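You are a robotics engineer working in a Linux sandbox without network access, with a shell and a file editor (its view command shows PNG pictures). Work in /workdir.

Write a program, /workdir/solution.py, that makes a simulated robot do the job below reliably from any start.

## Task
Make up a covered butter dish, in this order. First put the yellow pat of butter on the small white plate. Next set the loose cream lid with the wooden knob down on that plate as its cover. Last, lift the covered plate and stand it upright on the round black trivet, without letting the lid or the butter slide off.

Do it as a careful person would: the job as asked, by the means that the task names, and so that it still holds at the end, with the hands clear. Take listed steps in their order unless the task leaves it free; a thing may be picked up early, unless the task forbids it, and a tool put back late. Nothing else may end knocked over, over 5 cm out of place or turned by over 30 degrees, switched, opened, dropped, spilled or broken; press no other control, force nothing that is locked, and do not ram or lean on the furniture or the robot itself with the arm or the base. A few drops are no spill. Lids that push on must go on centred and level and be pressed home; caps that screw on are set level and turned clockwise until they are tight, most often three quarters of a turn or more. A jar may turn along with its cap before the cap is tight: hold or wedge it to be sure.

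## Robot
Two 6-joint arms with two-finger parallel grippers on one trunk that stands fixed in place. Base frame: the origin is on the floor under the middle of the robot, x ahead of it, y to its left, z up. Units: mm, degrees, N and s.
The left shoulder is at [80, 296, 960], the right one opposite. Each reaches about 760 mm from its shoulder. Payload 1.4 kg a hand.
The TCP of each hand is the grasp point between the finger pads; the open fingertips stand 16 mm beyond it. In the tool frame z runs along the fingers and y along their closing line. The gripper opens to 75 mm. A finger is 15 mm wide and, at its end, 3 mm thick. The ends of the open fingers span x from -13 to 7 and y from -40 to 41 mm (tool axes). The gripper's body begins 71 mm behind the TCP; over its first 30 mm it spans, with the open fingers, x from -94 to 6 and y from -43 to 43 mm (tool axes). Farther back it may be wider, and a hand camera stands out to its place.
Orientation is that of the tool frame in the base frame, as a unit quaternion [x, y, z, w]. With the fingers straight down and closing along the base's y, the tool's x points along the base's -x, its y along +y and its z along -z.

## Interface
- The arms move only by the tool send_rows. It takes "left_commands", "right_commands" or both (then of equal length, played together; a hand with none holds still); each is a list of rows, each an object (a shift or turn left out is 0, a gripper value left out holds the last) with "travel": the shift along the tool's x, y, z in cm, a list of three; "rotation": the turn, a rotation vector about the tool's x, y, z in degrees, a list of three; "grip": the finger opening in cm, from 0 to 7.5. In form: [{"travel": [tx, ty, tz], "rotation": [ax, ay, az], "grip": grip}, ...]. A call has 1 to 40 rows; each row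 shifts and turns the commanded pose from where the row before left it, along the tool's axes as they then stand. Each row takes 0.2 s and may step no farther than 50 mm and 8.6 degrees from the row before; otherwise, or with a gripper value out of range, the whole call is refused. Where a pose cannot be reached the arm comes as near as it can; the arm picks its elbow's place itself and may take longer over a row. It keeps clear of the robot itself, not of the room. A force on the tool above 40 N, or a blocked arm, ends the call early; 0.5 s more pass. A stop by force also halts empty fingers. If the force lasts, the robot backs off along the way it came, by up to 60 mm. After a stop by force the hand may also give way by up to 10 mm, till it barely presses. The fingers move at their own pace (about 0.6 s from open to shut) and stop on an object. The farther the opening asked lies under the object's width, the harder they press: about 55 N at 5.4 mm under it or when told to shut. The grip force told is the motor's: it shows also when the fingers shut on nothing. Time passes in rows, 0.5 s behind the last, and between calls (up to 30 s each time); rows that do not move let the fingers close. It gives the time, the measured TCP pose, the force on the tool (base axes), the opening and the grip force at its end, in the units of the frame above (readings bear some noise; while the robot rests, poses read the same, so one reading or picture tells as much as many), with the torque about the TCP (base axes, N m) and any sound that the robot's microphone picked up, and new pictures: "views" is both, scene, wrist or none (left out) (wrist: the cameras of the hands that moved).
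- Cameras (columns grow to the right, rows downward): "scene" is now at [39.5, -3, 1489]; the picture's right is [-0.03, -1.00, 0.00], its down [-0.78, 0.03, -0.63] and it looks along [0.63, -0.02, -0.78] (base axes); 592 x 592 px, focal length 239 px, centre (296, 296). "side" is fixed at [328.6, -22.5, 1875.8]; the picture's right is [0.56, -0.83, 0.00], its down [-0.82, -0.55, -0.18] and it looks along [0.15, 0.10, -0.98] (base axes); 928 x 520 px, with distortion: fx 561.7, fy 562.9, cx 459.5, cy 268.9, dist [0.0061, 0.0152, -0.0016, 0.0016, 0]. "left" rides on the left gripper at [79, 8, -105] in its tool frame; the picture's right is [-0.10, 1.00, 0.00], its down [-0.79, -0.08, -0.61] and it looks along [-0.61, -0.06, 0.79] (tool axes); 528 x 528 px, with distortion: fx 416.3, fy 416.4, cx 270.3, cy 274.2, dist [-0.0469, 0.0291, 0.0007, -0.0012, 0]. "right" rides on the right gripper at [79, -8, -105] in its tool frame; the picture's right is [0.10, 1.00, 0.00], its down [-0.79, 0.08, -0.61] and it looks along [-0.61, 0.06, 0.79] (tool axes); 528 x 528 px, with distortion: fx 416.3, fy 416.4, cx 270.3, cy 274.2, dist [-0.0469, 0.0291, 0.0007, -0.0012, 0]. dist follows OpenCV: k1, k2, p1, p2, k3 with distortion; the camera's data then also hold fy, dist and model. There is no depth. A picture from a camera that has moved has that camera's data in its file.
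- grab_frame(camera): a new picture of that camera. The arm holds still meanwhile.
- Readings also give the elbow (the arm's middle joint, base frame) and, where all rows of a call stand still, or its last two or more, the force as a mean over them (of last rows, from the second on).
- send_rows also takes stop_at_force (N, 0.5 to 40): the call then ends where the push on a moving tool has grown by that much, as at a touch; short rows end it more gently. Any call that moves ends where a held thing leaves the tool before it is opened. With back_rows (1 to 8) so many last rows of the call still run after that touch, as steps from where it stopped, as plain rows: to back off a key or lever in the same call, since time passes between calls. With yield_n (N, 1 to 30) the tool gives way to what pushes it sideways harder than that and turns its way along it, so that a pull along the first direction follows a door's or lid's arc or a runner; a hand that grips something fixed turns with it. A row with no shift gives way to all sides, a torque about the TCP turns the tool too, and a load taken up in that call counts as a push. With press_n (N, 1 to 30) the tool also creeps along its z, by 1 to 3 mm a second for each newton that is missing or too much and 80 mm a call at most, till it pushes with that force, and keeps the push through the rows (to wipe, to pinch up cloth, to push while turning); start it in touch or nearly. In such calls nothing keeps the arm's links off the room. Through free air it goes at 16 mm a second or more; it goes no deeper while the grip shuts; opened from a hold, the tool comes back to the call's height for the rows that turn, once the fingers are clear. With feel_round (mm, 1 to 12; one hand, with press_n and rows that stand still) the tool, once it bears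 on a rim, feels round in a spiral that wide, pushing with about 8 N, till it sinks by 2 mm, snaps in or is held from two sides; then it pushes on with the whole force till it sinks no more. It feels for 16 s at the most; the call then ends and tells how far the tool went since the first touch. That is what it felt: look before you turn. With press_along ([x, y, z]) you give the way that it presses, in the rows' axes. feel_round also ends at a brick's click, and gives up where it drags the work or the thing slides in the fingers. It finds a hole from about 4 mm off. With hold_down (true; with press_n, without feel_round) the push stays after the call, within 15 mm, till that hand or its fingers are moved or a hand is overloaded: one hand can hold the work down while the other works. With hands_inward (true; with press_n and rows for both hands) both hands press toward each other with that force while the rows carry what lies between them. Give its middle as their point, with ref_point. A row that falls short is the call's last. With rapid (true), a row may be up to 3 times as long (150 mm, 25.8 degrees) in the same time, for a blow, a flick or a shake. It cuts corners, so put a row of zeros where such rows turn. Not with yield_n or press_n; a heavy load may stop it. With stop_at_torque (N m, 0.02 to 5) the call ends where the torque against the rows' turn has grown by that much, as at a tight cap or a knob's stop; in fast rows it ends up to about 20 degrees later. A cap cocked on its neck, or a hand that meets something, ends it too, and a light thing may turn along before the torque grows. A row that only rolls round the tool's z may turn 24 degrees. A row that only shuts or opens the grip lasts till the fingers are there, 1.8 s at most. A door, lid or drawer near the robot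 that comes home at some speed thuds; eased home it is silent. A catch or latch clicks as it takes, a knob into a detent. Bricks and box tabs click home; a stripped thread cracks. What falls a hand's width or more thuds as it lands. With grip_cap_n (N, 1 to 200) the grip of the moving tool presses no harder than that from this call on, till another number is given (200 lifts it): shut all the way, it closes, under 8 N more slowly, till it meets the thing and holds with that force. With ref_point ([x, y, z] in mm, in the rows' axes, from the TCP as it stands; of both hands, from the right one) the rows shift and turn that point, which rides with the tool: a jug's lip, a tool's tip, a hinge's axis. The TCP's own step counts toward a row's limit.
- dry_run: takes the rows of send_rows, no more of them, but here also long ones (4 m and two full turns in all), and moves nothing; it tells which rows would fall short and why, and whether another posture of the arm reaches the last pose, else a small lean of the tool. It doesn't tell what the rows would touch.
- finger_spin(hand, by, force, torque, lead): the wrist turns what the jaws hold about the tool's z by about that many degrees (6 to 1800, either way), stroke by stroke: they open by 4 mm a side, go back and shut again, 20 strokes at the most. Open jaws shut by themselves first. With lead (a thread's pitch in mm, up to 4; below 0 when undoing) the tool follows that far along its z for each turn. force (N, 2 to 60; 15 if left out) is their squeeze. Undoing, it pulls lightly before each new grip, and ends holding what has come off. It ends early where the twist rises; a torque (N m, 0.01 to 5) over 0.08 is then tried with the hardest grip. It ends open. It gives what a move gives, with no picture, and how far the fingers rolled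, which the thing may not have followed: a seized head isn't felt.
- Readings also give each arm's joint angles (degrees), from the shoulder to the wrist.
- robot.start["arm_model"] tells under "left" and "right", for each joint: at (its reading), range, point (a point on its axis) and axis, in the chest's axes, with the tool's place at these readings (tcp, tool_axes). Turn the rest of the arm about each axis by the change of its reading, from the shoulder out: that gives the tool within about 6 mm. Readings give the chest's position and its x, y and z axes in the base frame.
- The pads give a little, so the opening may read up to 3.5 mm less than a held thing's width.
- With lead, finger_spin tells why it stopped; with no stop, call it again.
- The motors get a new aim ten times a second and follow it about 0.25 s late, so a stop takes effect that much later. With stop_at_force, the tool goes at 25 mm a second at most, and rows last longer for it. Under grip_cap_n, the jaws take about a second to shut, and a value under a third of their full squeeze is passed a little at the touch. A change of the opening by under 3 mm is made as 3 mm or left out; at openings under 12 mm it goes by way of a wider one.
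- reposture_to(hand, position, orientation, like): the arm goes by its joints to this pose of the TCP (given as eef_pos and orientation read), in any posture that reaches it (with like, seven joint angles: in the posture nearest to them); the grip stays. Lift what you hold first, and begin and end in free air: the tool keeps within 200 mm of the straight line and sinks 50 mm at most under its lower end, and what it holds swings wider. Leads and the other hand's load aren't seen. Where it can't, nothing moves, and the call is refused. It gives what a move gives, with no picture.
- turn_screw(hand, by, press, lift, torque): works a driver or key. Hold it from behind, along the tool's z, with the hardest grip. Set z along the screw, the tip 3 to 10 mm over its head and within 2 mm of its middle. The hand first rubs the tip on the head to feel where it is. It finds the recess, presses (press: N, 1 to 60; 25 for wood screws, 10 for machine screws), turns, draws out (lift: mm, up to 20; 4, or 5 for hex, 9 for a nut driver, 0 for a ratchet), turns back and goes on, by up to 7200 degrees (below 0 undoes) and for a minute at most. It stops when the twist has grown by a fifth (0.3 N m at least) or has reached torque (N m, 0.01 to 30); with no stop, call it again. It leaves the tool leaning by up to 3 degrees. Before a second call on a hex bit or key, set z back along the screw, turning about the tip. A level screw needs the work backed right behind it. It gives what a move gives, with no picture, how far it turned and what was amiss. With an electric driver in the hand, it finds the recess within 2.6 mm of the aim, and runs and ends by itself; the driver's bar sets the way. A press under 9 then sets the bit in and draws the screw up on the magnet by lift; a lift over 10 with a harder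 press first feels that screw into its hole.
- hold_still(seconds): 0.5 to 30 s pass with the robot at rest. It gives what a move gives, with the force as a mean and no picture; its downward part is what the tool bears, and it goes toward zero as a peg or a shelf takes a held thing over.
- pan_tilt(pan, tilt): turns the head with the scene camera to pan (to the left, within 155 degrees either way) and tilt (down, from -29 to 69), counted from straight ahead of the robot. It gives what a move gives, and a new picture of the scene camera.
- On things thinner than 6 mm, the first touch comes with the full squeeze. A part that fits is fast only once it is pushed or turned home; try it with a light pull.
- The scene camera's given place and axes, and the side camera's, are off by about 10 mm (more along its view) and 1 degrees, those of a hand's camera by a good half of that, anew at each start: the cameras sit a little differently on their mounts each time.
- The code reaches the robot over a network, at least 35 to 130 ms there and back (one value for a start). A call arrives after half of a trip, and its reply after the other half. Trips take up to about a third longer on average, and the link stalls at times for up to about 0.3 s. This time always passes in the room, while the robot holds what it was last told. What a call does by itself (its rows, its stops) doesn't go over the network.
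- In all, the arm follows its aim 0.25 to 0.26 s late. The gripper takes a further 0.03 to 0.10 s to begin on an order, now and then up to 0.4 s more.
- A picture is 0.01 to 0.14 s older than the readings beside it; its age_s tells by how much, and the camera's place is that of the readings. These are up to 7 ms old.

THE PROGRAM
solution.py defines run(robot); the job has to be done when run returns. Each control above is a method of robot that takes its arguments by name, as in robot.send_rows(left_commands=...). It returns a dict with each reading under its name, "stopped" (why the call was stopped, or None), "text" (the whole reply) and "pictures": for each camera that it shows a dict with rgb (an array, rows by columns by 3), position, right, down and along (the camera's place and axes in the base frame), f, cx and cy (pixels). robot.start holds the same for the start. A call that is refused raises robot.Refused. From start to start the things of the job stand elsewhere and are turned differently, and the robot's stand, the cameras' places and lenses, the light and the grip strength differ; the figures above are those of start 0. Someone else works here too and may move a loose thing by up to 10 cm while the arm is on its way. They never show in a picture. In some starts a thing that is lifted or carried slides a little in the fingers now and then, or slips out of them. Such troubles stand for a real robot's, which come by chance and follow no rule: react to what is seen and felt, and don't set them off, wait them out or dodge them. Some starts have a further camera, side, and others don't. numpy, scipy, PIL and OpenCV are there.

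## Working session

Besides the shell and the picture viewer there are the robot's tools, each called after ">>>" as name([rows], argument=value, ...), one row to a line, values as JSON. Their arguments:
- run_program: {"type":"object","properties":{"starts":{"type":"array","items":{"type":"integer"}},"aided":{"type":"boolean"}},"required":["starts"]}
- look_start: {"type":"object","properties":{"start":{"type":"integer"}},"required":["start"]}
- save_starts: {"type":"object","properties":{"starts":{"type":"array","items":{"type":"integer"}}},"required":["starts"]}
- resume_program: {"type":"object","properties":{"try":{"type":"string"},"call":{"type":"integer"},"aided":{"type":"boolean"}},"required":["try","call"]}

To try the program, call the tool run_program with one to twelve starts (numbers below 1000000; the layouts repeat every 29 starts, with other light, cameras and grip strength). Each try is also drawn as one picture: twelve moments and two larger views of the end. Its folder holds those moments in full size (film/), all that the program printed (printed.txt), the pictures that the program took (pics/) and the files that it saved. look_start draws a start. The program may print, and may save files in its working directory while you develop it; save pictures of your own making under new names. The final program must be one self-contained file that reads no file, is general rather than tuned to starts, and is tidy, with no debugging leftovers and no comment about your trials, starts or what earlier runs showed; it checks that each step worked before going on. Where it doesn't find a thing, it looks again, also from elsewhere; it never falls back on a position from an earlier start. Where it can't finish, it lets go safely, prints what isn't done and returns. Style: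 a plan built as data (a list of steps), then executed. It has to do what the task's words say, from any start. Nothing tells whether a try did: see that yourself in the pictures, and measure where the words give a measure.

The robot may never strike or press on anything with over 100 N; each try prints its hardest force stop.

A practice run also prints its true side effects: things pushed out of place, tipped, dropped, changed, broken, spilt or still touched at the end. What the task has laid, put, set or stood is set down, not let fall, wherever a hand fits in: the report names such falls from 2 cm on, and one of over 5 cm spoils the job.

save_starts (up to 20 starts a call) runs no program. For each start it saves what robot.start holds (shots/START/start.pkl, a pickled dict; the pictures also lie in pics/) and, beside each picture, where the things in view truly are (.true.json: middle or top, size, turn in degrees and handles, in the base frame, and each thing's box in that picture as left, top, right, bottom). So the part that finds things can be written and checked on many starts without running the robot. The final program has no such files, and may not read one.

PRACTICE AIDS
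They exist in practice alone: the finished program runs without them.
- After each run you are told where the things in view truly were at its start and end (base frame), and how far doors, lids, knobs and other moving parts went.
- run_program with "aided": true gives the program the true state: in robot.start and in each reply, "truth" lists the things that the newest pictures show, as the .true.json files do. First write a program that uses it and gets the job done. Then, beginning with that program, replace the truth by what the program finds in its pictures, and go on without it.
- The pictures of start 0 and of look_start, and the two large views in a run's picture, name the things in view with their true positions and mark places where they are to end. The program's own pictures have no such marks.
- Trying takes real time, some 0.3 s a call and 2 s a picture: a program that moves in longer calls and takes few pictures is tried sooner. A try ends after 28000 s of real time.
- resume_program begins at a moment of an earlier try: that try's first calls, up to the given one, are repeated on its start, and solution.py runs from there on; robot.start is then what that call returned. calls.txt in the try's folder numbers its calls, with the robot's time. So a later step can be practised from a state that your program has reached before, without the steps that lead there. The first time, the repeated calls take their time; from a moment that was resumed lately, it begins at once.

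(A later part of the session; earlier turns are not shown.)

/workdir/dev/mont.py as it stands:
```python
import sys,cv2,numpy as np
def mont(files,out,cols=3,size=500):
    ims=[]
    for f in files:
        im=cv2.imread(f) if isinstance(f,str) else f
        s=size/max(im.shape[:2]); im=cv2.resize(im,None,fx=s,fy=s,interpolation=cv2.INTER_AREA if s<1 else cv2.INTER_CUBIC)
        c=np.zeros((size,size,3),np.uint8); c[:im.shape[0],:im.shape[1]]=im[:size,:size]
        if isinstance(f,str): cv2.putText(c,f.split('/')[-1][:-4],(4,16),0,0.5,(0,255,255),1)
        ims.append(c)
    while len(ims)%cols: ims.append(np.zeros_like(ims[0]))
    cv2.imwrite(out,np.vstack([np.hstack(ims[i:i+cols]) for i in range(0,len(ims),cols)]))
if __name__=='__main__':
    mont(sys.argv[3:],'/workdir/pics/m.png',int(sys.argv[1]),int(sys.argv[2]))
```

```bash
cd /workdir/dev; cat src/e_plan.py src/f_job.py; cat src/z_debug.py; cat build.sh brief.sh ed.py
```

```text
# ---------------------------------------------------------------- the plan

def pinch(point, R, pad=(-1, 0, 7)):
    """The tool pose that has a spot of the finger pads at a point."""
    return Pose(point - R @ pad, R)


# Each kind of grip yields costs, and tool poses about a level thing at the origin.
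def grips_on_block(yaw, bearing, sign):
    for lean, face, skew in product((*range(15, 50, 5), 48, 51, 54), range(4), (0, -10, 10, -20, 20)):
        aside = wrap(yaw + 90 * face + skew - bearing)
        if abs(aside) < 50:
            yield (0.3 * abs(lean - 20) + 0.02 * skew ** 2 + 0.1 * abs(aside),
                   pinch(max(14, lean / 3) * UP, facing(bearing + aside, lean)))


def grips_on_knob(yaw, bearing, sign):
    for lean, skew in product(range(15, 60, 5), (0, -20, 20)):
        yield 0.3 * abs(lean - 20) + 0.2 * abs(skew), pinch(40 * UP, facing(bearing + skew, lean))


def grips_on_rim(yaw, bearing, sign):
    for lean, skew in product((58, 61), (0, -15, 15, -30, 30, -45, 45)):
        rim = 19.5 * UP - 79.5 * toward(bearing + skew)
        yield lean - 58 + 0.2 * abs(skew), pinch(rim, facing(bearing + skew, lean, -90 * sign), (-2, 0, 1))


@dataclass(frozen=True)
class Step:
    words: str
    thing: str
    onto: str | None        # None: a free spot on the counter
    within: float           # how near the support's middle the thing has to end
    grips: Callable
    opening: float          # of the fingers before they shut
    held: tuple             # the range of the opening with the thing between them
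    squeeze: float          # N
    mass: float             # kg
    height: float           # of the thing's base over the counter while it is carried
    pace: float             # mm a row while it is carried
    leeway: tuple           # how far it may be set down short (mm) and leaning (degrees)
    riders: tuple = ()      # what is carried along


PLAN = [
    Step('put the butter on the plate', 'butter', 'plate', within=11, grips=grips_on_block, opening=70,
         held=(30, 58), squeeze=3.5, mass=0.03, height=34, pace=18, leeway=(5, 10)),
    Step('cover the plate with the lid', 'lid', 'plate', within=9, grips=grips_on_knob, opening=46,
         held=(6, 25), squeeze=35, mass=0.08, height=42, pace=15, leeway=(0, 4)),
    Step('stand the covered plate on the trivet', 'plate', 'trivet', within=32, grips=grips_on_rim, opening=16,
         held=(0.5, 9), squeeze=200, mass=0.4, height=34, pace=9, leeway=(22, 0), riders=('lid', 'butter')),
]
ASIDE = {step.thing: replace(step, words=f'set the {step.thing} aside', onto=None) for step in PLAN}


# ---------------------------------------------------------------- carrying it out

# Balls that hold the hand, in the tool frame: x, y, z and radius.
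BODY = np.array([[86, 0, -114, 17], [-16, 22, -88, 22], [-16, -22, -88, 22], [-44, 0, -150, 45]])
TIPS = np.array([[0, 38, 8, 8], [0, -38, 8, 8], [-8, 44, -30, 16], [-8, -44, -30, 16]])
LEAST_SCORE = {'trivet': 0.58, 'plate': 0.5, 'lid': 0.42, 'butter': 0.45}
SURVEYS = [(0, 48), (18, 52), (-18, 52)]


@dataclass
class Cargo:
    """What a hand holds."""
    arm: Arm
    step: Step
    shape: list
    hold: Pose      # of the thing in the tool frame
    origin: Pose    # where it was taken from
    riders: dict    # their poses in the thing's frame

    @property
    def pose(self):
        return self.arm.pose @ self.hold


class Job:
    def __init__(self, robot):
        self.robot, self.chart = robot, Chart()
        self.head = Head(robot, self.chart)
        self.arms = [Arm(robot, self.chart, side) for side in SIDES]
        self.cargo = self.overview = self.spare = None
        self.homes, self.covered = {}, False

    # Seeing

    def riders(self, name):
        """What stands on a thing, with its pose in that thing's frame."""
        return {other: self.chart.pose(name).inverse() @ self.chart.pose(other)
                for other, (support, within, _) in RESTS.items()
                if support == name == 'plate' and self.chart.gap(other, name) < within}

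    def shape(self, name):
        """A thing's parts; a plate's include the lid on it."""
        lid = self.riders(name).get('lid')
        return SHAPES[name] + [part._replace(cloud=lid.apply(part.cloud)) for part in (SHAPES['lid'] if lid else [])]

    def find(self, eye, view, name, shape, places=None):
        """The fit of a thing where it is charted, or else near the given places; None if there is none."""
        near, view.pose = places is None, eye.camera
        seeds = [self.chart.pose(name)] if near else [self.chart.resting(name, np.array(place)) for place in places]
        spread = self.chart.spread(eye, name if near else None, seeds[len(seeds) // 2].p)
        wander, tipping = (3, 4 if name in self.chart.askew else 1) if near else (35, 2)
        spread += np.diag([wander, wander, 3 * tipping, tipping, tipping, 12 if name == 'butter' else 0.1]) ** 2
        if name == 'butter':
            seeds = [seed @ upright([0, 0, 0], yaw) for seed in seeds for yaw in range(0, 180, 30)]
        sure = np.trace(spread[:3, :3]) < 15 ** 2
        for fit in view.search(shape, seeds, spread, *((4000, 6) if sure else (30000, 20))):
            plain = sure and fit.width > 80 and fit.score > 0.38
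            if plain or fit.score > LEAST_SCORE[name] and view.coloured_like(shape, fit.pose):
                return fit
        return None

    def sight(self, eye, view, name, moved=True):
        """Find a charted thing again; it may have been moved, along with what stands on it."""
        shape, riders = self.shape(name), self.riders(name)
        around = self.chart[name] + list(product((-80, 0, 80), repeat=2))
        fit = self.find(eye, view, name, shape) or moved and self.find(eye, view, name, shape, around)
        if fit:
            before = self.chart[name].copy()
            self.chart.note(eye, name, fit)
            if norm(self.chart[name] - before) > 12:
                for rider, seat in riders.items():
                    self.chart.put(rider, self.chart.pose(name) @ seat, 4)
        return bool(fit)

    def watch(self, arm, name):
        if not self.sight(arm, arm.look(empty=True), name):
            raise Setback(f'the {name} is not where it was')

    def survey(self):
        """With the arms out of the way, find every thing anew."""
        for arm in self.arms:
            arm.park()
        places = [place for place in product(range(360, 880, 85), range(-595, 600, 85))
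                  if min(norm(place - arm.kinematics.base[:2]) for arm in self.arms) < 820]
        missing = ['lid', 'butter', 'plate', 'trivet']
        for pan, tilt in SURVEYS:
            view, fits = self.head.look(pan, tilt), {}
            for name in ('lid', 'plate', 'butter', 'trivet'):
                fit = fits[name] = (self.find(self.head, view, name, SHAPES[name], places)
                                    or name in self.chart and self.find(self.head, view, name, SHAPES[name]))
                if fit and (name != 'plate' or fits['lid'] and apart(fit.pose, fits['lid'].pose) < 45):
                    view.hide(fit.pose.apply(cloud(SHAPES[name])), 1)
            first = self.head.camera
            for name in SHAPES:
                if fits[name] and name in missing:
                    missing.remove(name)
                    pose = self.head.camera @ first.inverse() @ fits[name].pose
                    self.chart.note(self.head, name, fits[name]._replace(pose=pose))
                    self.homes.setdefault(name, self.chart[name].copy())
            self.overview, view.pose = view, self.head.camera
            if missing == ['butter'] and self.covered and self.chart.gap('lid', 'plate') < 45:
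                self.chart.put('butter', self.chart.pose('plate'), 4)
                return
            if not missing or missing == ['trivet'] and self.chart.gap('plate', 'trivet') < 45:
                return
        raise Setback('cannot see the ' + ' and the '.join(missing))

    def other(self, arm):
        return self.arms[1 - self.arms.index(arm)]

    def post_watcher(self, eye, step):
        """Have the idle hand's camera face the place where the thing is to go, and get its bearings."""
        eye.grip(75)
        eye.face(self.site(step), self.chart.pose(step.thing).p)
        view = eye.look(empty=True)
        for name in sorted(('trivet', 'plate', 'lid'), key=lambda name: name == step.onto):
            self.sight(eye, view, name, moved=name == step.onto)

    def watch_cargo(self):
        """See how the thing sits in the fingers and where it is to go; tell whether that place was seen."""
        cargo = self.cargo
        arm, step, eye = cargo.arm, cargo.step, self.other(cargo.arm)
        near = arm.look(empty=False)
        spread = np.diag([4., 4, 4, 4, 4, 12 if step.thing == 'butter' else 2]) ** 2
        fit = near.search(cargo.shape, [cargo.pose], spread)[0]
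        if fit.score > 0.38:
            cargo.hold = arm.pose.inverse() @ fit.pose
        if not step.held[0] < arm.opening < step.held[1]:
            raise Setback(f'the {step.thing} is not in the fingers')
        if not step.onto:
            return True
        far = eye.look(empty=True)
        for *centre, radius in BODY:
            far.hide(arm.pose.apply(centre) + radius * unit(rounded_block((2, 2, 2), 1) - UP))
        for finger in fingers(arm.opening):
            far.hide(arm.pose.apply(finger), 1)
        if apart(cargo.pose, self.chart.pose(step.onto)) < 170:
            fit = far.search(cargo.shape, [cargo.pose], np.diag([7., 7, 7, 2, 2, 2]) ** 2)[0]
            if fit.score > 0.45:
                self.chart.note_held(eye, arm, cargo.pose, fit)
        for view, camera in ((far, eye.camera), (near, arm.camera)):
            view.pose = camera
            view.hide(cargo.pose.apply(cloud(cargo.shape)))
        return self.sight(eye, far, step.onto) | self.sight(arm, near, step.onto, moved=False)

    # Choosing poses

    def site(self, step):
        """Where the thing's base is to come."""
        return self.chart.resting(step.thing, self.chart[step.onto] if step.onto else self.spare).p

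    def free_spot(self, name):
        """A bare spot among the things' first places, as near as can be to both arms."""
        shares = np.array([s for s in product(range(7), repeat=len(self.homes)) if sum(s) == 6]) / 6
        spots = np.c_[shares @ list(self.homes.values()), np.full(len(shares), self.chart.counter)]
        radius, view = EXTENTS[name][0], self.overview
        disc = rings([(share * (radius + 10), 0) for share in (.3, .6, .8, 1)], 24)
        pixels = view.project(spots[:, None] + disc)
        colours, shown = view.sample(pixels), view.shows(pixels)
        odd = np.any(np.abs(colours - np.median(colours[shown], 0)) > [.45, .08, .06], -1) & shown
        costs = 3000 * odd.mean(1) + np.max([norm((spots - arm.kinematics.base)[:, :2]) for arm in self.arms], 0)
        for other in SHAPES:
            if other != name and other not in self.riders(name):
                gaps = norm(spots[:, :2] - self.chart[other]) - radius - EXTENTS[other][0]
                costs += 30 * np.maximum(30 - gaps, 0)
        return spots[costs.argmin(), :2]

    def clearance(self, tool, step):
        """The least gap between the hand and the counter or a thing that the step does not touch."""
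        gaps = [np.min(tool.apply(BODY[:, :3])[:, 2] - BODY[:, 3]) - self.chart.counter]
        for name in SHAPES:
            if name in self.chart and name not in (step.thing, *step.riders):
                touched = name == step.onto or self.chart.gap(name, step.onto) < 45
                balls = BODY if touched else np.r_[BODY, TIPS]
                x, y, z = (tool.apply(balls[:, :3]) - self.chart.pose(name).p).T
                radius, height = EXTENTS[name]
                gaps.append(np.min(np.maximum(np.hypot(x, y) - radius, z - height) - balls[:, 3]))
        return min(gaps)

    def strain(self, arm, step, tool):
        """The cost of working at a pose; it is infinite where the arm cannot."""
        margin = min(map(arm.margin, (tool, tool.raised(step.height))))
        if margin < 3:
            return np.inf
        return 0.012 * max(40 - margin, 0) ** 2 + 0.1 * max(18 - self.clearance(tool, step), 0) ** 2

    def landing(self, arm, step, hold):
        """The cost and the tool pose for setting a held thing down."""
        point = self.site(step)
        bearing = arm.kinematics.bearing(point)
        out, best = toward(bearing), (np.inf, None)
        for share, skew in product((0, .5, 1), (0, -15, 15, -30, 30, -45, 45)):
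            short, lean = share * np.array(step.leeway)
            R = turn(lean * np.cross(out, UP)) @ turn((bearing + skew - heading(hold.R[2])) * UP)
            tool, cost = Pose(point - short * out, R) @ hold.inverse(), 12 * share + 0.15 * abs(skew)
            if cost < best[0]:
                best = cheapest([best, (cost + self.strain(arm, step, tool), tool)])
        return best

    def grasp(self, step, arms):
        """The arm and the tool pose that best serve both taking the thing and setting it down."""
        pose, best = self.chart.pose(step.thing), (np.inf, None, None)
        yaw = heading((pose.tipping().inverse() @ pose).R[:, 0])
        for arm in arms:
            for cost, grip in step.grips(yaw, arm.kinematics.bearing(pose.p), SIDES[arm.name]):
                tool = pose.tipping() @ grip
                cost += self.strain(arm, step, tool) + 0.1 * norm(tool.minus(arm.pose)[3:]) * (len(arms) == 1)
                if cost < best[0] and arm.margin(tool.backed(45)) > 0:
                    cost += self.landing(arm, step, tool.inverse() @ pose)[0]
                    best = cheapest([best, (cost, arm, tool)])
        if best[1] is None:
            raise Setback(f'no arm can reach far enough to {step.words}')
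        return best[1:]

    # Handling

    def lookout(self, arm, tool):
        """A pose over and short of a grip, from which the hand camera sees the thing."""
        poses = [tool.backed(back).raised(up) for back, up in ((110, 15), (90, 25), (70, 35), (50, 45), (45, 20))]
        return next((pose for pose in poses if arm.margin(pose) > 3), tool.backed(45))

    def approach(self, arm, step, tool):
        """Bring the open fingers round a thing by eye; false where it has been moved meanwhile."""
        first = self.chart.pose(step.thing)

        def goal():
            pose = self.chart.pose(step.thing)
            yaw = (heading(pose.R[:, 0]) - heading(first.R[:, 0]) + 45) % 90 - 45
            return Pose(pose.p, turn(yaw * UP) @ first.R) @ first.inverse() @ tool

        for back in (45, 22, 0):
            arm.settle(goal().backed(back + 7), 5, 25 if back == 45 else 12, tries=1 if back == 45 else 2)
            arm.settle(goal().backed(back), 5 if back == 45 else 2)
            before = self.chart.pose(step.thing)
            self.watch(arm, step.thing)
            if apart(before, self.chart.pose(step.thing)) > 15:
                return False
        arm.settle(goal(), 2.5, tries=3)
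        return norm(goal().p - arm.pose.p) < 5

    def take(self, step):
        arm, tool = self.grasp(step, self.arms)
        if step.onto:
            self.post_watcher(self.other(arm), step)
        arm.grip(max(step.opening, 40))
        for _ in range(4):
            arm.move(self.lookout(arm, tool))
            before = self.chart.pose(step.thing)
            self.watch(arm, step.thing)
            tool = self.grasp(step, [arm])[1]
            if apart(before, self.chart.pose(step.thing)) < 30:
                arm.grip(step.opening)
                if self.approach(arm, step, tool):
                    break
                arm.move(arm.pose.backed(30), 12)
                tool = self.grasp(step, [arm])[1]
        else:
            raise Setback(f'cannot bring the fingers round the {step.thing}')
        pose = self.chart.pose(step.thing)
        self.cargo = Cargo(arm, step, self.shape(step.thing), arm.pose.inverse() @ pose, pose, self.riders(step.thing))
        for name in (step.thing, *self.cargo.riders):
            self.chart.forget(name)
        arm.grip(0, step.squeeze)
        if not step.held[0] < arm.opening < step.held[1]:
            raise Setback(f'the fingers missed the {step.thing}')
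        arm.load = step.mass, self.cargo.hold.p

    def carry(self, step):
        cargo = self.cargo
        arm = cargo.arm

        def aloft(tool, height):
            return tool.raised(self.chart.counter + height - (tool @ cargo.hold).p[2])

        def landing():
            tool = self.landing(arm, step, cargo.hold)[1]
            if tool is None:
                raise Setback(f'the place for the {step.thing} is out of reach')
            return tool

        def free(tool):
            return self.clearance(tool, step) > 14 and arm.margin(tool) > 0

        way = [arm.between(arm.pose, landing(), share) for share in np.linspace(0, 1, 12)]
        heights = max(step.height, cargo.origin.p[2] - self.chart.counter + 15) + np.arange(0, 32, 8)
        height = next((height for height in heights if all(free(aloft(tool, height)) for tool in way)), heights[0])
        arm.settle(aloft(arm.pose, height), 4, step.pace / 2, tries=3)
        for _ in range(12):
            seen = self.watch_cargo()
            goal = aloft(landing(), height)
            left = apart(goal, arm.pose)
            if left < 8:
                break
            arm.move(arm.between(arm.pose, goal, 1 / np.ceil(left / 130)), step.pace)
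        if not seen:
            raise Setback(f'the {step.onto} is not where it was')
        arm.settle(landing().raised(11), 2.5, 6)
        self.watch_cargo()
        if apart(landing(), arm.pose) > 15:
            raise Setback(f'the {step.onto} has been moved')
        arm.settle(landing().raised(6), 2, 4, tries=3)
        goal, arm.load = landing().raised(-1), arm.EMPTY
        arm.move(goal, 3)

    def release(self):
        cargo, self.cargo = self.cargo, None
        arm, step, pose = cargo.arm, cargo.step, cargo.pose
        arm.grip(min(arm.opening + 16, step.opening))
        self.chart.put(step.thing, pose, 5)
        for name, seat in cargo.riders.items():
            self.chart.put(name, pose @ seat, 5)
        tool = arm.pose
        arm.move(tool.backed(35), 8)
        arm.move(self.lookout(arm, tool), 20)
        view = arm.look(empty=True)
        for name in filter(None, (step.thing, step.onto)):
            self.sight(arm, view, name, moved=False)

    def recover(self):
        """After a setback: put back what is still held, and open the fingers."""
        cargo = self.cargo
        if cargo:
            arm, step = cargo.arm, cargo.step
            arm.send([{}] * 6)
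            if step.held[0] < arm.opening < step.held[1]:
                self.spare = (cargo.origin if step.onto else cargo.pose).p[:2]
                cargo.step = ASIDE[step.thing]
                self.carry(cargo.step)
                self.release()
            else:
                self.cargo, arm.load = None, arm.EMPTY
                arm.grip(step.opening)
                arm.move(arm.pose.backed(35), 12)

    # The course of the job

    def done(self, step):
        return self.chart.gap(step.thing, step.onto) < step.within and step.thing not in self.chart.askew

    def prepare(self, step):
        """The step itself, or the setting aside of something that has to come first."""
        options = [step, ASIDE[step.thing], ASIDE['plate']]
        on_plate = self.chart.gap('lid', 'plate')
        if on_plate < 135 and (step.thing == 'butter' or step.thing == 'lid' and on_plate > 20):
            options = [ASIDE['lid'], ASIDE['plate']]
        for option in options:
            self.spare = None if option.onto else self.free_spot(option.thing)
            try:
                self.grasp(option, self.arms)
                return option
            except Setback:
                continue
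        raise Setback(f'no arm can reach far enough to {step.words}')

    def execute(self, plan, rounds=14):
        """Look, do the first step that is not yet done, and look again."""
        left = plan
        for spare_rounds in reversed(range(rounds)):
            try:
                self.recover()
                self.survey()
                left = [step for step in plan if not self.done(step)]
                if not left or spare_rounds < 2:
                    break
                step = self.prepare(left[0])
                self.take(step)
                self.covered = self.covered or step is PLAN[1]
                self.carry(step)
                self.release()
            except (Setback, self.robot.Refused) as setback:
                print('Setback:', setback)
        print('Not done: ' + '; '.join(step.words for step in left) if left else 'The covered dish is on the trivet.')


def run(robot):
    Job(robot).execute(PLAN)


# ---- development harness
import builtins, pickle, time, traceback
_OUT = open('out.txt', 'w')
_LOG = []
_T = {}
np.set_printoptions(precision=1, suppress=True, linewidth=200)
def _p(*a): builtins.print(*a, file=_OUT, flush=True)
def _truth(name):
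    try:
        if name == 'butter': return np.array(_T['butter pat']['centre']) - [0, 0, 11]
        if name == 'trivet':
            t = _T['trivet']; return np.array(t['top']) - [0, 0, 18] if 'top' in t else np.array(t['centre']) - [0, 0, 9]
        t = _T['side plate' if name == 'plate' else name]
        return np.array(t['centre']) - [0, 0, 10 if name == 'plate' else 22]
    except KeyError: return None
class _Robot:
    def __init__(s, r): s._r, s.start, s.Refused, s.n, s.pic = r, r.start, r.Refused, 0, None
    def __getattr__(s, k):
        def f(**kw):
            rep = getattr(s._r, k)(**kw); s.n += 1
            d = {a: b for a, b in dict(rep).items() if a != 'text'}
            _LOG.append(('call', s.n, k, kw, d))
            if rep.get('truth') and rep.get('pictures'):
                _T.clear(); _T.update({x['name']: x for x in rep['truth']})
            odd = [(a, b) for a, b in d.items() if 'reach' in a or 'sound' in a or (a == 'stopped' and b)]
            if odd: _p(s.n, '   !!', odd)
            s.last = rep if 'left_eef_pos' in rep else getattr(s, 'last', None)
            return rep
        return f
def _wrap(cls, name):
    def deco(fn):
        orig = getattr(cls, name)
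        setattr(cls, name, lambda self, *a, **k: fn(orig, self, *a, **k))
    return deco
@_wrap(Arm, 'move')
def _(orig, self, goal, *a, **k):
    d = goal.p - self.pose.p
    try: orig(self, goal, *a, **k)
    finally:
        r = _R.last; h = self.name; Z = turn(-self.kinematics.bearing(goal.p) * UP); e = self.pose.minus(goal)
        _p(_R.n, ' move', h[0], goal.p.round().astype(int), 'by', (Z @ d).round().astype(int), 'err', Z @ e[:3], f'{norm(e[3:]):.1f}', 'F', Z @ r[h + '_ft_force'], 'w', self.opening, f'm{self.margin(goal):.0f}')
@_wrap(Arm, 'grip')
def _(orig, self, *a, **k):
    orig(self, *a, **k); _p(_R.n, ' grip', a, self.opening, _R.last[self.name + '_gripper_force'], 't', _R.last['time_s'])
def _name(shape): return [n for n in SHAPES if SHAPES[n][0] is shape[0]][0]
@_wrap(View, 'search')
def _(orig, self, shape, seeds, spread, *a, **k):
    fits = orig(self, shape, seeds, spread, *a, **k); name = _name(shape)
    _LOG.append(('search', _R.n, name, tuple(self.pose), [(tuple(f.pose), f.score) for f in fits[:3]], np.packbits(self.hidden), [tuple(x) for x in seeds], spread, [p.cloud for p in shape]))
    t = _truth(name); f = fits[0]
    _p(_R.n, '   fit', name, len(seeds), f'{f.score:.2f}', '' if self.coloured_like(shape, f.pose) else 'COLOUR ' + ' '.join(str((100 * np.r_[self.tint(p, f.pose)]).round().astype(int)) for p in shape), f.pose.p, f'tilt {f.pose.tilt():.1f}', '' if t is None else f'-true {f.pose.p - t}')
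    return fits
@_wrap(Chart, 'note')
def _(orig, self, eye, name, fit):
    before = self.pose(name).p if name in self else None
    orig(self, eye, name, fit); t = _truth(name)
    _p(_R.n, '   note', name, f'{fit.score:.2f}', self.pose(name).p, 'ASKEW' if name in self.askew else '', '' if before is None else f'inn {fit.pose.p - before} {fit.pose.tilt():.1f}', '' if t is None else f'-true {self.pose(name).p - t}', 'err', self[eye.name])
@_wrap(Chart, 'note_held')
def _(orig, self, eye, arm, expected, fit):
    a = arm.pose.p; orig(self, eye, arm, expected, fit)
    _p(_R.n, '   held', f'{fit.score:.2f}', 'inn', fit.pose.p - expected.p, 'shift', arm.pose.p - a)
for _n in ('take', 'carry', 'release', 'survey'):
    def _mk(n):
        @_wrap(Job, n)
        def _(orig, self, *a, **k):
            _p(_R.n, '==', n, [getattr(x, 'words', '') for x in a]); return orig(self, *a, **k)
    _mk(_n)
@_wrap(Job, 'grasp')
def _(orig, self, step, arms, *a, **k):
    t = time.process_time(); out = orig(self, step, arms, *a, **k); arm, tool = out[:2]
    _p(_R.n, '  grasp', arm.name, tool.p, f'lean {180 - tool.tilt():.0f} skew {wrap(heading(tool.R[:, 2]) - arm.kinematics.bearing(tool.p)):.0f} m{arm.margin(tool):.0f} clear {self.clearance(tool, step):.0f} cpu {time.process_time() - t:.1f}')
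    return out
@_wrap(Job, 'watch_cargo')
def _(orig, self, *a, **k):
    out = orig(self, *a, **k); c = self.cargo; t = _truth(c.step.thing); tt = _T.get({'plate': 'side plate'}.get(c.step.thing, c.step.thing), {}).get('tilt')
    _p(_R.n, '   hold', c.hold.p, 'up', c.hold.R[:, 2] * 57.3, 'at', c.pose.p, f'tilt {c.pose.tilt():.1f} ({tt})', '' if t is None else f'-true {c.pose.p - t}', out)
    return out
_run = run
def print(*a): _p('PRINT', *a); builtins.print(*a)
def run(robot):
    global _R
    _R = _Robot(robot)
    try: _run(_R)
    except Exception: _p(traceback.format_exc()); builtins.print('EXC', traceback.format_exc().splitlines()[-1])
    finally: pickle.dump({'start': robot.start, 'log': _LOG}, open('log.pkl', 'wb'))
#!/bin/bash
cd /workdir/dev/src
if [ "$1" = final ]; then cat [a-y]_*.py > /workdir/solution.py; else cat [a-z]_*.py > /workdir/solution.py; fi
python -m py_compile /workdir/solution.py && rm -rf /workdir/__pycache__; wc -l /workdir/solution.py
#!/bin/bash
# usage: brief.sh run pattern
sed 's/  */ /g; s/\[ /[/g; s/ \]/]/g; s/ err \[[^]]*\]$//' /workdir/runs/$1/out.txt | grep -E "$2" | cut -c1-${3:-170}
def sub(path, old, new):
    path='/workdir/dev/src/'+path; s=open(path).read(); assert s.count(old)==1,(path,old,s.count(old)); open(path,'w').write(s.replace(old,new))
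def span(path, a, b, new):
    path='/workdir/dev/src/'+path; s=open(path).read(); assert s.count(a)==1,(a,s.count(a)); i=s.index(a); j=s.index(b,i) if b else len(s); open(path,'w').write(s[:i]+new+s[j:])
G,V,C,A,P,J,D='a_geo.py b_vision.py c_chart.py d_arm.py e_plan.py f_job.py z_debug.py'.split()
```

```bash
cd /workdir/dev; ls /workdir/runs | tail -20; cat toys.txt; ./brief.sh 011_start14 '.' 170 | awk '/take.*trivet/{f=1} f' | head -90
```

```text
010_start8
011_start10
011_start14
011_start17
011_start2
011_start5
011_start8
toy_0
toy_1
toy_10
toy_11
toy_12
toy_13
toy_2
toy_3
toy_4
toy_6
toy_7
toy_8
toy_9
1 move_butter=(60,-60,200)
2 move_plate=(50,70,200)
3 move_lid=(-60,60,150)
4 move_trivet=(-40,80,250)
6 slip_butter=60
7 slip_lid=90
8 slip_plate=120
9 slip_plate=230
10 slip_lid=150
11 slide_butter=50 slide_lid=50 slide_plate=50
12 move_trivet=(30,-70,90)
13 move_plate=(40,-50,60)
142 == take ['stand the covered plate on the trivet']
142 grasp left [488. 217.5 928.3] lean 58 skew 0 m97 clear 26 cpu 0.0
143 grip (75,) 75.1 0.1 t 208.9
144 move r [298 -196 1110] by [156 218 83] err [1.7 -3. -0.5] 0.8 F [2.4 -0.1 5.4] w 75.1 m87
145 fit plate 1 0.64 [570.9 201.7 906.4] tilt 1.2 -true [4.9 -3.3 -3.6]
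145 note plate 0.64 [567.8 203.5 908.3] inn [3.5 -2.9 -1.9] 1.2 -true [1.8 -1.5 -1.7]
145 fit lid 1 0.75 [572.1 203.8 921.] tilt 1.1 -true [6.1 -2.2 -3.]
145 note lid 0.75 [571. 203.5 921.3] inn [1.4 -0. -0.3] 1.1 -true [5. -2.5 -2.7]
145 fit trivet 1 0.84 [788.1 177.6 908.1] tilt 0.3 -true [0.1 -7.4 -1.9]
145 note trivet 0.84 [786.4 178.9 908.5] inn [2.8 -3.1 -0.2] 0.3 -true [-1.6 -6.1 -1.5]
146 grip (40,) 40.3 0.1 t 215.9
147 move l [396 235 1002] by [201 -192 -31] err [-3.3 -1.2 1.] 0.2 F [0.5 2. 1.5] w 40.3 m85
148 fit plate 1 0.64 [567.9 206.4 909.] tilt 1.4 -true [1.9 1.4 -1.]
148 note plate 0.64 [567.2 204.5 908.1] inn [1.4 2.4 0.5] 1.4 -true [1.2 -0.5 -1.9]
148 grasp left [487.8 217.4 928.1] lean 58 skew 0 m97 clear 26 cpu 0.0
149 grip (16,) 15.5 0.1 t 221.9
150 move l [444 226 956] by [50 2 -47] err [-2.9 -3.9 0.6] 0.5 F [-5.5 0.1 -0.6] w 15.5 m84
151 move l [450 224 952] by [9 4 -4] err [0.2 0.3 0.4] 0.5 F [-3.3 -1.8 -0.1] w 15.5 m86
152 fit plate 1 0.54 [568.1 207.8 905.7] tilt 0.4 -true [2.1 2.8 -4.3]
152 note plate 0.54 [567.5 206.1 907.7] inn [1. 3.3 -2.4] 0.4 -true [1.5 1.1 -2.3]
153 move l [464 223 943] by [14 2 -10] err [1.3 0.3 2.1] 0.6 F [-6. -1.4 1.] w 15.5 m91
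154 move l [470 222 939] by [5 0 -6] err [2.7 0.1 4.2] 0.7 F [-2.3 1.3 -0.2] w 15.5 m94
155 move l [470 222 939] by [-3 0 -4] err [2.1 0.4 2.4] 0.3 F [-0.5 0.7 1.7] w 15.5 m94
156 move l [470 222 939] by [-2 0 -2] err [1.5 1. 1.9] 0.3 F [0. 0.4 1.2] w 15.5 m94
157 move l [470 222 939] by [-1 -1 -2] err [0.9 -0.1 0.2] 0.3 F [0.3 1. 2.4] w 15.5 m94
158 fit plate 1 0.48 [567. 205.2 907.1] tilt 0.8 -true [1. 0.2 -2.9]
158 note plate 0.48 [567.1 205.5 907.3] inn [-0.5 -0.9 -0.7] 0.8 -true [1.1 0.5 -2.7]
159 move l [482 219 931] by [11 -1 -9] err [-1.9 -0. -2.1] 0.6 F [-1.1 0.4 1.5] w 15.5 m97
160 move l [488 218 927] by [8 0 -2] err [2.6 -1.2 1.3] 0.7 F [-3. -1.1 2.6] w 15.5 m97
161 move l [488 218 927] by [-3 1 -1] err [1.8 -0.2 1.2] 0.5 F [2.1 1.1 -1.3] w 15.5 m97
162 move l [488 218 927] by [-2 0 -1] err [1.1 0.4 1.3] 0.4 F [3.4 -0.2 -0.8] w 15.5 m97
163 fit plate 1 0.41 [574.2 204.2 907.7] tilt 1.1 -true [-4.8 2.2 -2.3]
163 note plate 0.41 [575.5 204.4 907.8] inn [7. -1.3 0.4] 1.1 -true [-3.5 2.4 -2.2]
164 move l [496 217 928] by [7 0 -1] err [-1.1 -0.1 -0.5] 0.1 F [-4.5 -0.6 0.3] w 15.5 m97
165 grip (0, 200) 1.5 51.1 t 235.9
165 == carry ['stand the covered plate on the trivet']
166 move l [497 218 961] by [0 0 33] err [0.2 0.8 -5.5] 0.7 F [-0.1 0.3 -5.9] w 1.9 m97
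167 move l [497 218 961] by [0 -1 5] err [0.7 0.4 1.1] 0.3 F [1. 0.7 -5.7] w 1.9 m97
168 fit plate 1 0.34 [573. 205.6 938.5] tilt 13.7 -true [-1. 3.6 18.5]
169 fit trivet 1 0.85 [789.6 175.8 906.8] tilt 0.0 -true [1.6 -9.2 -3.2]
169 note trivet 0.85 [788.2 177.2 907.8] inn [2.2 -2.5 -1.] 0.0 -true [0.2 -7.8 -2.2]
169 fit trivet 1 0.04 [786.4 177.1 902.5] tilt 0.5 -true [-1.6 -7.9 -7.5]
169 hold [-1.9 -26.7 79.4] up [-0.1 -48.6 -30.4] at [577.8 205.2 942.7] tilt 0.3 (16) -true [3.8 3.2 22.7] True
170 move l [602 203 962] by [106 3 -1] err [-1.5 -4.8 4.4] 1.4 F [-5.8 0.6 -2.2] w 2.2 m81
171 fit plate 1 0.31 [676.9 184.4 938.1] tilt 11.6 -true [1.9 4.4 15.1]
172 fit plate 1 0.36 COLOUR [18 6 2 2] [17 7 2 3] [-6 1 1 10] [686.4 174.7 927.6] tilt 1.7 -true [11.4 -5.3 4.6]
172 fit trivet 1 0.40 [790. 178.3 916.1] tilt 0.4 -true [-51. -1.7 6.1]
172 note trivet 0.40 [788.8 177.8 907.8] inn [1.8 1.1 8.3] 0.4 -true [-52.2 -2.2 -2.2]
172 fit trivet 1 0.18 [791.6 180.3 914.4] tilt 0.4 -true [-49.4 0.3 4.4]
172 hold [-1.9 -26.7 79.4] up [-0.1 -48.6 -30.4] at [680.3 184. 946.9] tilt 0.1 (19) -true [5.3 4. 23.9] True
173 move l [708 189 961] by [108 10 -5] err [0.2 0.8 7.3] 1.1 F [-5.2 -0.3 0.] w 2.2 m45
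174 fit plate 1 0.29 [782.7 180.9 933.9] tilt 6.9 -true [-1.3 13.9 8.9]
175 fit plate 1 0.28 COLOUR [-19 5 2 2] [-26 6 2 2] [0 0 0 2] [789.4 167.2 927.9] tilt 1.1 -true [5.4 0.2 2.9]
175 fit trivet 1 0.31 [788. 175.5 901.8] tilt 0.8 -true [-144. 8.5 -8.2]
175 fit trivet 9 0.60 [908.8 155.9 909.5] tilt 3.5 -true [-23.2 -11.1 -0.5]
175 note trivet 0.60 [908.8 155.9 909.5] ASKEW inn [120. -21.8 1.8] 3.5 -true [-23.2 -11.1 -0.5]
175 fit trivet 1 0.74 COLOUR [-19 31 17 5] [1051.1 109.6 936.] tilt 2.3 -true [119.1 -57.4 26.]
175 hold [-1.9 -26.7 79.4] up [-0.1 -48.6 -30.4] at [789.3 177.9 950.3] tilt 1.1 (21) -true [5.3 10.9 25.3] True
PRINT Setback: the place for the plate is out of reach
176 == carry ['set the plate aside']
177 move l [708 189 960] by [0 0 -8] err [1.1 2.1 4.2] 0.7 F [1.1 0.4 0.3] w 2.2 m46
178 move l [708 189 960] by [-1 -2 -4] err [0.6 -0.6 1.4] 0.5 F [-2. 0.2 -0.1] w 1.9 m46
179 fit plate 1 0.28 [784.9 181.4 930.9] tilt 4.3 -true [-1.1 14.4 8.9]
179 hold [-1.9 -26.7 79.4] up [-0.1 -48.6 -30.4] at [789.6 175.6 943.9] tilt 1.5 (18) -true [3.6 8.6 21.9] True
180 move l [602 202 961] by [-108 -5 0] err [5.4 0.7 -8.4] 1.7 F [6.1 -0.3 -2.5] w 1.5 m82
181 fit plate 1 0.32 [686.3 195.9 926.7] tilt 8.9 -true [-0.7 14.9 8.7]
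181 hold [-1.9 -26.7 79.4] up [-0.1 -48.6 -30.4] at [688. 191.1 933.4] tilt 0.1 (12) -true [1. 10.1 15.4] True
182 move l [495 217 961] by [-113 -5 8] err [-1.1 1.1 5.9] 0.7 F [5.5 -0.3 -2.7] w 1.9 m97
183 fit plate 1 0.30 COLOUR [3 4 1 2] [21 5 1 2] [-8 8 5 1] [571.5 208.3 941.7] tilt 15.7 -true [2.5 11.3 19.7]
183 hold [-1.9 -26.7 79.4] up [-0.1 -48.6 -30.4] at [574.6 206.2 947.3] tilt 0.7 (18) -true [5.6 9.2 25.3] True
184 move l [495 217 938] by [1 -1 -29] err [-0.8 0.4 10.6] 1.5 F [2.5 1.4 -0.2] w 1.5 m97
185 move l [495 217 938] by [1 0 -11] err [0.4 0.1 3.] 0.8 F [-2.5 0.1 0.9] w 1.5 m97
186 move l [495 217 938] by [0 0 -3] err [0.2 -0.4 0.1] 0.4 F [-4.4 0.1 -1.] w 1.5 m97
187 fit plate 1 0.37 COLOUR [-19 12 2 2] [50 12 2 4] [-40 6 3 24] [570.1 196.8 908.9] tilt 7.4 -true [-5.9 0.8 -4.1]
187 hold [-1.9 -26.7 79.4] up [-0.1 -48.6 -30.4] at [575.7 203.6 919.4] tilt 0.4 (4) -true [-0.3 7.6 6.4] True
188 move l [495 217 933] by [0 0 -5] err [1. -0.7 2.6] 0.7 F [-0.1 0.9 1.5] w 1.5 m97
189 move l [495 217 933] by [-1 1 -3] err [0.4 1.2 0.5] 0.3 F [-3. 0.8 -0.2] w 1.5 m97
190 move l [495 217 926] by [-3 -1 -11] err [0.5 -0.7 4.8] 1.2 F [-2. -0.2 5.7] w 1.1 m97
190 == release []
191 grip (16,) 16.6 1.4 t 274.3
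192 move l [465 222 944] by [-30 0 18] err [-9.7 -2.1 -17.1] 4.2 F [2.5 -0.8 -0.5] w 16.3 m91
193 move l [402 233 999] by [-54 1 72] err [-4.6 -0.6 -6.9] 1.7 F [3.8 0.8 -0.3] w 16.3 m83
194 fit plate 1 0.56 [563.4 205. 909.4] tilt 1.2 -true [13.4 0. -0.6]
194 note plate 0.56 [565. 205.3 907.4] inn [-12.8 1.2 1.6] 1.2 -true [15. 0.3 -2.6]
194 == survey []
195 move l [400 234 1002] by [0 0 11] err [-2.1 0.7 -0.7] 0.4 F [1.2 -0.8 -2.5] w 16.3 m88
196 move l [238 460 1030] by [32 274 28] err [0.7 -0.8 0.3] 0.3 F [-1.5 -1.5 -2.3] w 16.3 m43
197 move r [238 -461 1030] by [131 -238 -77] err [1.8 3.8 -0.8] 0.9 F [-2.6 1.2 -2.8] w 75.1 m42
198 fit lid 96 0.80 [558. 207. 919.3] tilt 0.8 -true [8. -1. -4.7]
198 fit plate 96 0.80 [554.7 203.9 904.9] tilt 0.3 -true [4.7 -1.1 -5.1]
```

```bash
cd /workdir/dev; cat toy.py; cat show.py
```

```text
"""Toy stand-in for the robot: tests the program's logic offline. usage: toy.py layout event..."""
import sys,os,glob,pickle,builtins
import lib
from lib import *
COL={'trivet':[(50,50,52)],'plate':[(222,218,200)],'lid':[(205,195,165),(140,95,60)],'butter':[(225,200,120)]}
class Toy:
    class Refused(Exception): pass
    def __init__(s,st,T,events,seed=0):
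        s.start=st; s.rng=np.random.default_rng(seed); s.ev=dict(events); s.n=0; s.notes=[]
        s.P={k:true_pose(T,k) for k in SHAPES}; s.K={h:Kinematics(st,h) for h in SIDES}
        s.read={h:readpose(st,h) for h in SIDES}; s.cmd=dict(s.read); s.open={h:75. for h in SIDES}
        s.err={h:s.rng.normal(size=6)*[.4,.5,.7,1.5,1.5,1.5] for h in SIDES}
        s.mount={h:s.read[h].inverse()@given_pose(st['pictures'][h]) for h in SIDES}
        s.head=given_pose(st['pictures']['scene']); s.pt=st['head pan, tilt']; s.held=None; s.lifts={}
    def tool(s,h): return s.K[h].pose(s.K[h].solve(s.read[h])+s.err[h])
    def rest(s,k):
        p=s.P[k].p; z=910; on=lambda o,d: norm((p-s.P[o].p)[:2])<d
        if k=='plate' and on('trivet',70): z=928
        if k=='butter' and on('plate',60): z=s.P['plate'].p[2]+6
        if k=='lid' and on('plate',70): z=s.P['plate'].p[2]+13
        s.P[k]=upright([*p[:2],z],heading(s.P[k].R[:,0]))
        return p[2]-z
    def riders(s,k): return [o for o in ('butter','lid') if k=='plate' and apart(s.P[o],s.P[k])<60]
    def drop(s):
        h,hs=s.held; s.held=None; s.notes.append(f"{list(hs)[0]} fell {[s.rest(k) for k in hs][0]:.0f}")
    def shift(s,k,d):
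        for o in [k]+s.riders(k): s.P[o]=Pose(s.P[o].p+[*d,0],s.P[o].R)
        for o in ('plate','butter','lid'): s.rest(o)
        s.notes.append(f'moved {k}')
    def reply(s,stopped=None,**pics):
        s.n+=1; r={'stopped':stopped,'pictures':pics,'time_s':s.n}
        for h in SIDES: r.update({h+'_eef_pos':s.read[h].p,h+'_orientation':Rotation.from_matrix(s.read[h].R).as_quat(),h+'_opening':s.open[h],h+'_ft_force':np.zeros(3),h+'_gripper_force':0})
        return r
    def send_rows(s,left_commands=None,right_commands=None,**o):
        h='left' if left_commands else 'right'; rows=left_commands or right_commands
        if len(rows)>40 or any(norm(np.array(r.get('travel',[0])))>5 or norm(np.array(r.get('rotation',[0])))>8.6 or not 0<=r.get('grip',0)<=7.5 for r in rows): s.notes.append('REFUSED'); raise s.Refused('rows')
        for r in rows:
            s.cmd[h]=s.cmd[h]@Pose(10*np.array(r.get('travel',[0,0,0.])),turn(r.get('rotation',[0,0,0])))
            q=s.K[h].solve(s.cmd[h]); now=s.K[h].solve(s.read[h])
            if s.K[h].margin(q)<-12: s.notes.append('SHORT'); s.cmd[h]=s.read[h]; return s.reply('short')
            if s.held and s.held[0]==h and 'plate' in s.held[1]:
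                t,ax,pv=s.K[h].chain(q); g=Arm.GIVE*np.sum(ax*np.cross(s.P['plate'].p-pv,-.00981*.4*UP),1)
                floor=928 if apart(s.P['plate'],s.P['trivet'])<70 else 910
                for f in np.linspace(1,0,11):
                    if (s.K[h].pose(q+f*g+s.err[h])@s.held[1]['plate']).p[2]>floor-1: break
                q=q+f*g
            s.read[h]=s.K[h].pose(np.clip(now,q-Arm.FRICTION,q+Arm.FRICTION)); t=s.tool(h)
            if s.held and s.held[0]==h:
                for k,v in s.held[1].items(): s.P[k]=t@v
                k=list(s.held[1])[0]; far=apart(s.P[k],s.org)
                if s.ev.get('slip_'+k,1e9)<far: del s.ev['slip_'+k]; s.drop(); s.open[h]=0; s.cmd[h]=s.read[h]; return s.reply('left the tool')
                if s.ev.get('slide_'+k,1e9)<far:
                    del s.ev['slide_'+k]; d=Pose(np.array([0,0,7.]),turn([0,12,0]) if k!='plate' else turn([0,8,0])); s.held=h,{a:d@b for a,b in s.held[1].items()}; s.notes.append('slid')
            for k in SHAPES:
                if 'move_'+k in s.ev and norm(t.p-s.P[k].p)<s.ev['move_'+k][2] and not (s.held and k in s.held[1]): s.shift(k,s.ev.pop('move_'+k)[:2])
            if 'grip' in r:
                g=10*r['grip']
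                if g>0 and s.held and s.held[0]==h: s.drop()
                s.open[h]=g
                if g==0:
                    pad=t.apply([0,0,5]); d={k:pad-s.P[k].p for k in SHAPES}
                    for k,miss,w in (('lid',norm(d['lid']-40*UP),20.5),('butter',norm(d['butter']-14*UP),38.),('plate',np.hypot(norm(d['plate'][:2])-77,d['plate'][2]-17),2.2)):
                        if miss<9: s.held=h,{o:t.inverse()@s.P[o] for o in [k]+s.riders(k)}; s.open[h]=w; s.org=s.P[k]; break
        return s.reply()
    def shot(s,name,cam,given,hand=None):
        pic=dict(s.start['pictures'][name]); v=View(pic,cam); im=np.full((*v.size[::-1],3),165,np.uint8)
        def fill(pts,c):
            if ((pts-cam.p)@cam.R[:,2]).min()>5: cv2.fillConvexPoly(im,cv2.convexHull((16*v.project(pts)).round().astype(np.int32)),c,cv2.LINE_AA,4)
        for k in sorted(SHAPES,key=lambda k:s.P[k].p[2]+dict(trivet=0,plate=1,butter=2,lid=3)[k]):
            if k=='butter' and apart(s.P[k],s.P['lid'])<30 and s.P['lid'].p[2]-s.P[k].p[2]<12: continue
            for part,c in zip(SHAPES[k],COL[k]): fill(s.P[k].apply(part.cloud),c)
        if hand:
            for f in fingers(s.open[hand]): fill(s.tool(hand).apply(f),(35,35,35))
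        pic.update(rgb=np.clip(im+s.rng.normal(size=im.shape)*2,0,255).astype(np.uint8),position=given.p,right=given.R[:,0],down=given.R[:,1],along=given.R[:,2])
        return s.reply(**{name:pic})
    def grab_frame(s,camera): return s.shot(camera,s.tool(camera)@s.mount[camera],s.read[camera]@s.mount[camera],camera)
    def pan_tilt(s,pan,tilt):
        g=Pose(s.head.p,turn(pan*UP)@turn([0,tilt-s.pt[1],0])@turn(-s.pt[0]*UP)@s.head.R)
        return s.shot('scene',g@Pose(np.array([4,-5,8.]),turn([.5,-.6,.4])),g)
def play(n,events):
    st,T=[(st,T) for m,st,T in shots() if m==n][0]; toy=Toy(st,T,events)
    d=f'/workdir/runs/toy_{n}'; os.makedirs(d,exist_ok=True); os.chdir(d)
    G={}; exec(compile(''.join(open(f).read() for f in sorted(glob.glob('/workdir/dev/src/*.py'))),'solution.py','exec'),G)
    G['Pose']; G['fit_mount']=lambda view,nominal,opening:(nominal,1); G['run'](toy); P=toy.P
    builtins.print(n,events,'calls',toy.n,toy.notes,'gaps',[round(apart(P[a],P[b])) for a,b in (('butter','plate'),('lid','plate'),('plate','trivet'))],'held',bool(toy.held))
if __name__=='__main__': play(sys.argv[1],eval('dict('+','.join(sys.argv[2:])+')'))
from lib import *
from mont import mont
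def load(run):
    L=pickle.load(open(glob.glob(f'/workdir/runs/{run}/log.pkl')[0],'rb'))
    return L['start'],{e[1]:e for e in L['log'] if e[0]=='call'},[e for e in L['log'] if e[0]=='search']
def frame(calls,searches,n,overlay=True,s=1):
    pic=list(calls[n][4]['pictures'].values())[0]; im=pic['rgb']
    for e in searches:
        if e[1] in (n,n+1) and pic_of(calls,e)[0]==n and overlay:
            v=View(pic,Pose(*e[3])); pose,sc=e[4][0]
            im=draw(v,im,[(shape_of(e),Pose(*pose),(0,200,0) if sc>0.38 else (0,0,255))])[...,::-1]
    im=im[...,::-1].copy()
    if calls[n][2]=='pan_tilt': im=cv2.resize(im[150:400,170:420],(528,528),interpolation=cv2.INTER_CUBIC)
    cv2.putText(im,str(n)+' '+' '.join(f'{e[2][0]}{e[4][0][1]:.2f}' for e in searches if e[1] in (n,n+1) and pic_of(calls,e)[0]==n),(4,18),0,.6,(0,255,255),2)
    return im
if __name__=='__main__':
    ims=[]
    for a in sys.argv[3:]:
        if '_' in a: st,calls,searches=load(a); continue
        if not calls[int(a.rstrip('r'))][4]['pictures']: print('no picture at',a); continue
        ims.append(frame(calls,searches,int(a.rstrip('r')),not a.endswith('r')))
    mont(ims,'/workdir/pics/m.png',int(sys.argv[1]),int(sys.argv[2]))
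```

```bash
cd /workdir/dev; cat lib.py; ls; ls /workdir/runs | tr '\n' ' '
```

```text
import glob,pickle,time,json,os,sys
SRC=''.join(open(f).read() for f in sorted(glob.glob('/workdir/dev/src/[a-y]_*.py')))
exec(SRC)
np.set_printoptions(precision=2,suppress=True,linewidth=170)
def readpose(r,h): return Pose(np.array(r[h+'_eef_pos'],float),Rotation.from_quat(r[h+'_orientation']).as_matrix())
def true_pose(T,name):
    try:
        if name=='butter':
            b=T['butter pat']; k=np.array(b['corners']); e=[k[1]-k[0]+k[2]-k[3],k[2]-k[1]+k[3]-k[0]]
            return upright(np.array(b['centre'])-[0,0,11],heading(max(e,key=lambda x:norm(x[:2]))))
        if name=='trivet':
            t=T['trivet']; return upright(np.array(t['top'])-[0,0,18] if 'top' in t else np.array(t['centre'])-[0,0,9])
        t=T['side plate' if name=='plate' else name]
        return upright(np.array(t['centre'])-[0,0,10 if name=='plate' else 22])
    except KeyError: return None
def shape_of(e):
    parts=SHAPES[e[2]]+SHAPES['lid']
    return [p._replace(cloud=c) for p,c in zip(parts,e[8])] if len(e)>8 else SHAPES[e[2]]
def draw(v,rgb,items,s=1):
    im=cv2.resize(rgb[...,::-1].copy(),None,fx=s,fy=s,interpolation=cv2.INTER_CUBIC)
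    for name,pose,col in items:
        for part,pts,_ in v.outlines(name,pose):
            for p in v.project(pose.apply(pts)):
                if np.abs(p).max()<3000: cv2.circle(im,tuple(((p+.5)*s-.5).round().astype(int)),1,col,-1)
    return im
def shots():
    for d in sorted(glob.glob('/workdir/shots/*'),key=lambda d:int(d.split('/')[-1])):
        st=pickle.load(open(d+'/start.pkl','rb')); T={}
        for f in glob.glob(d+'/pics/*.true.json'):
            j=json.load(open(f)); j=j if isinstance(j,list) else [v for v in j.values() if isinstance(v,list)][0]
            T.update({x['name']:x for x in j})
        yield d.split('/')[-1],st,T
def pic_of(calls,e):
    """The picture that a logged search was made in."""
    for n in (e[1],e[1]-1):
        for pic in calls[n][4]['pictures'].values():
            if norm(np.array(pic['position'])-e[3][0])<70: return n,pic
def view_of(calls,e):
    n,pic=pic_of(calls,e); v=View(pic,Pose(*e[3])); v.hidden=np.unpackbits(e[5])[:v.hidden.size].reshape(v.hidden.shape)
    return n,v
base.py
bot.py
brief.sh
build.sh
ds.py
e1.py
e2.py
e3.py
e4.py
ed.py
fits.pkl
held.pkl
kin.py
lag.py
lib.py
mont.py
mount.pkl
plate.pkl
show.py
src
src_009
t1.py
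t2.py
t3.py
t4.py
t5.py
tints.pkl
toy.py
toys.txt
u1.py
u2.py
u3.py
u4.py
u5.py
v1.py
vis0.py
vis1.py
w1.py
w2.py
w3.py
w4.py
w5.py
w6.py
002_start0 003_start0 004_start0 004_start1 004_start2 004_start4 004_start5 004_start8 005_start1 006_start0 007_start0 008_start0 009_start2 009_start5 009_start8 010_start10 010_start14 010_start17 010_start2 010_start5 010_start8 011_start10 011_start14 011_start17 011_start2 011_start5 011_start8 toy_0 toy_1 toy_10 toy_11 toy_12 toy_13 toy_2 toy_3 toy_4 toy_6 toy_7 toy_8 toy_9 
```

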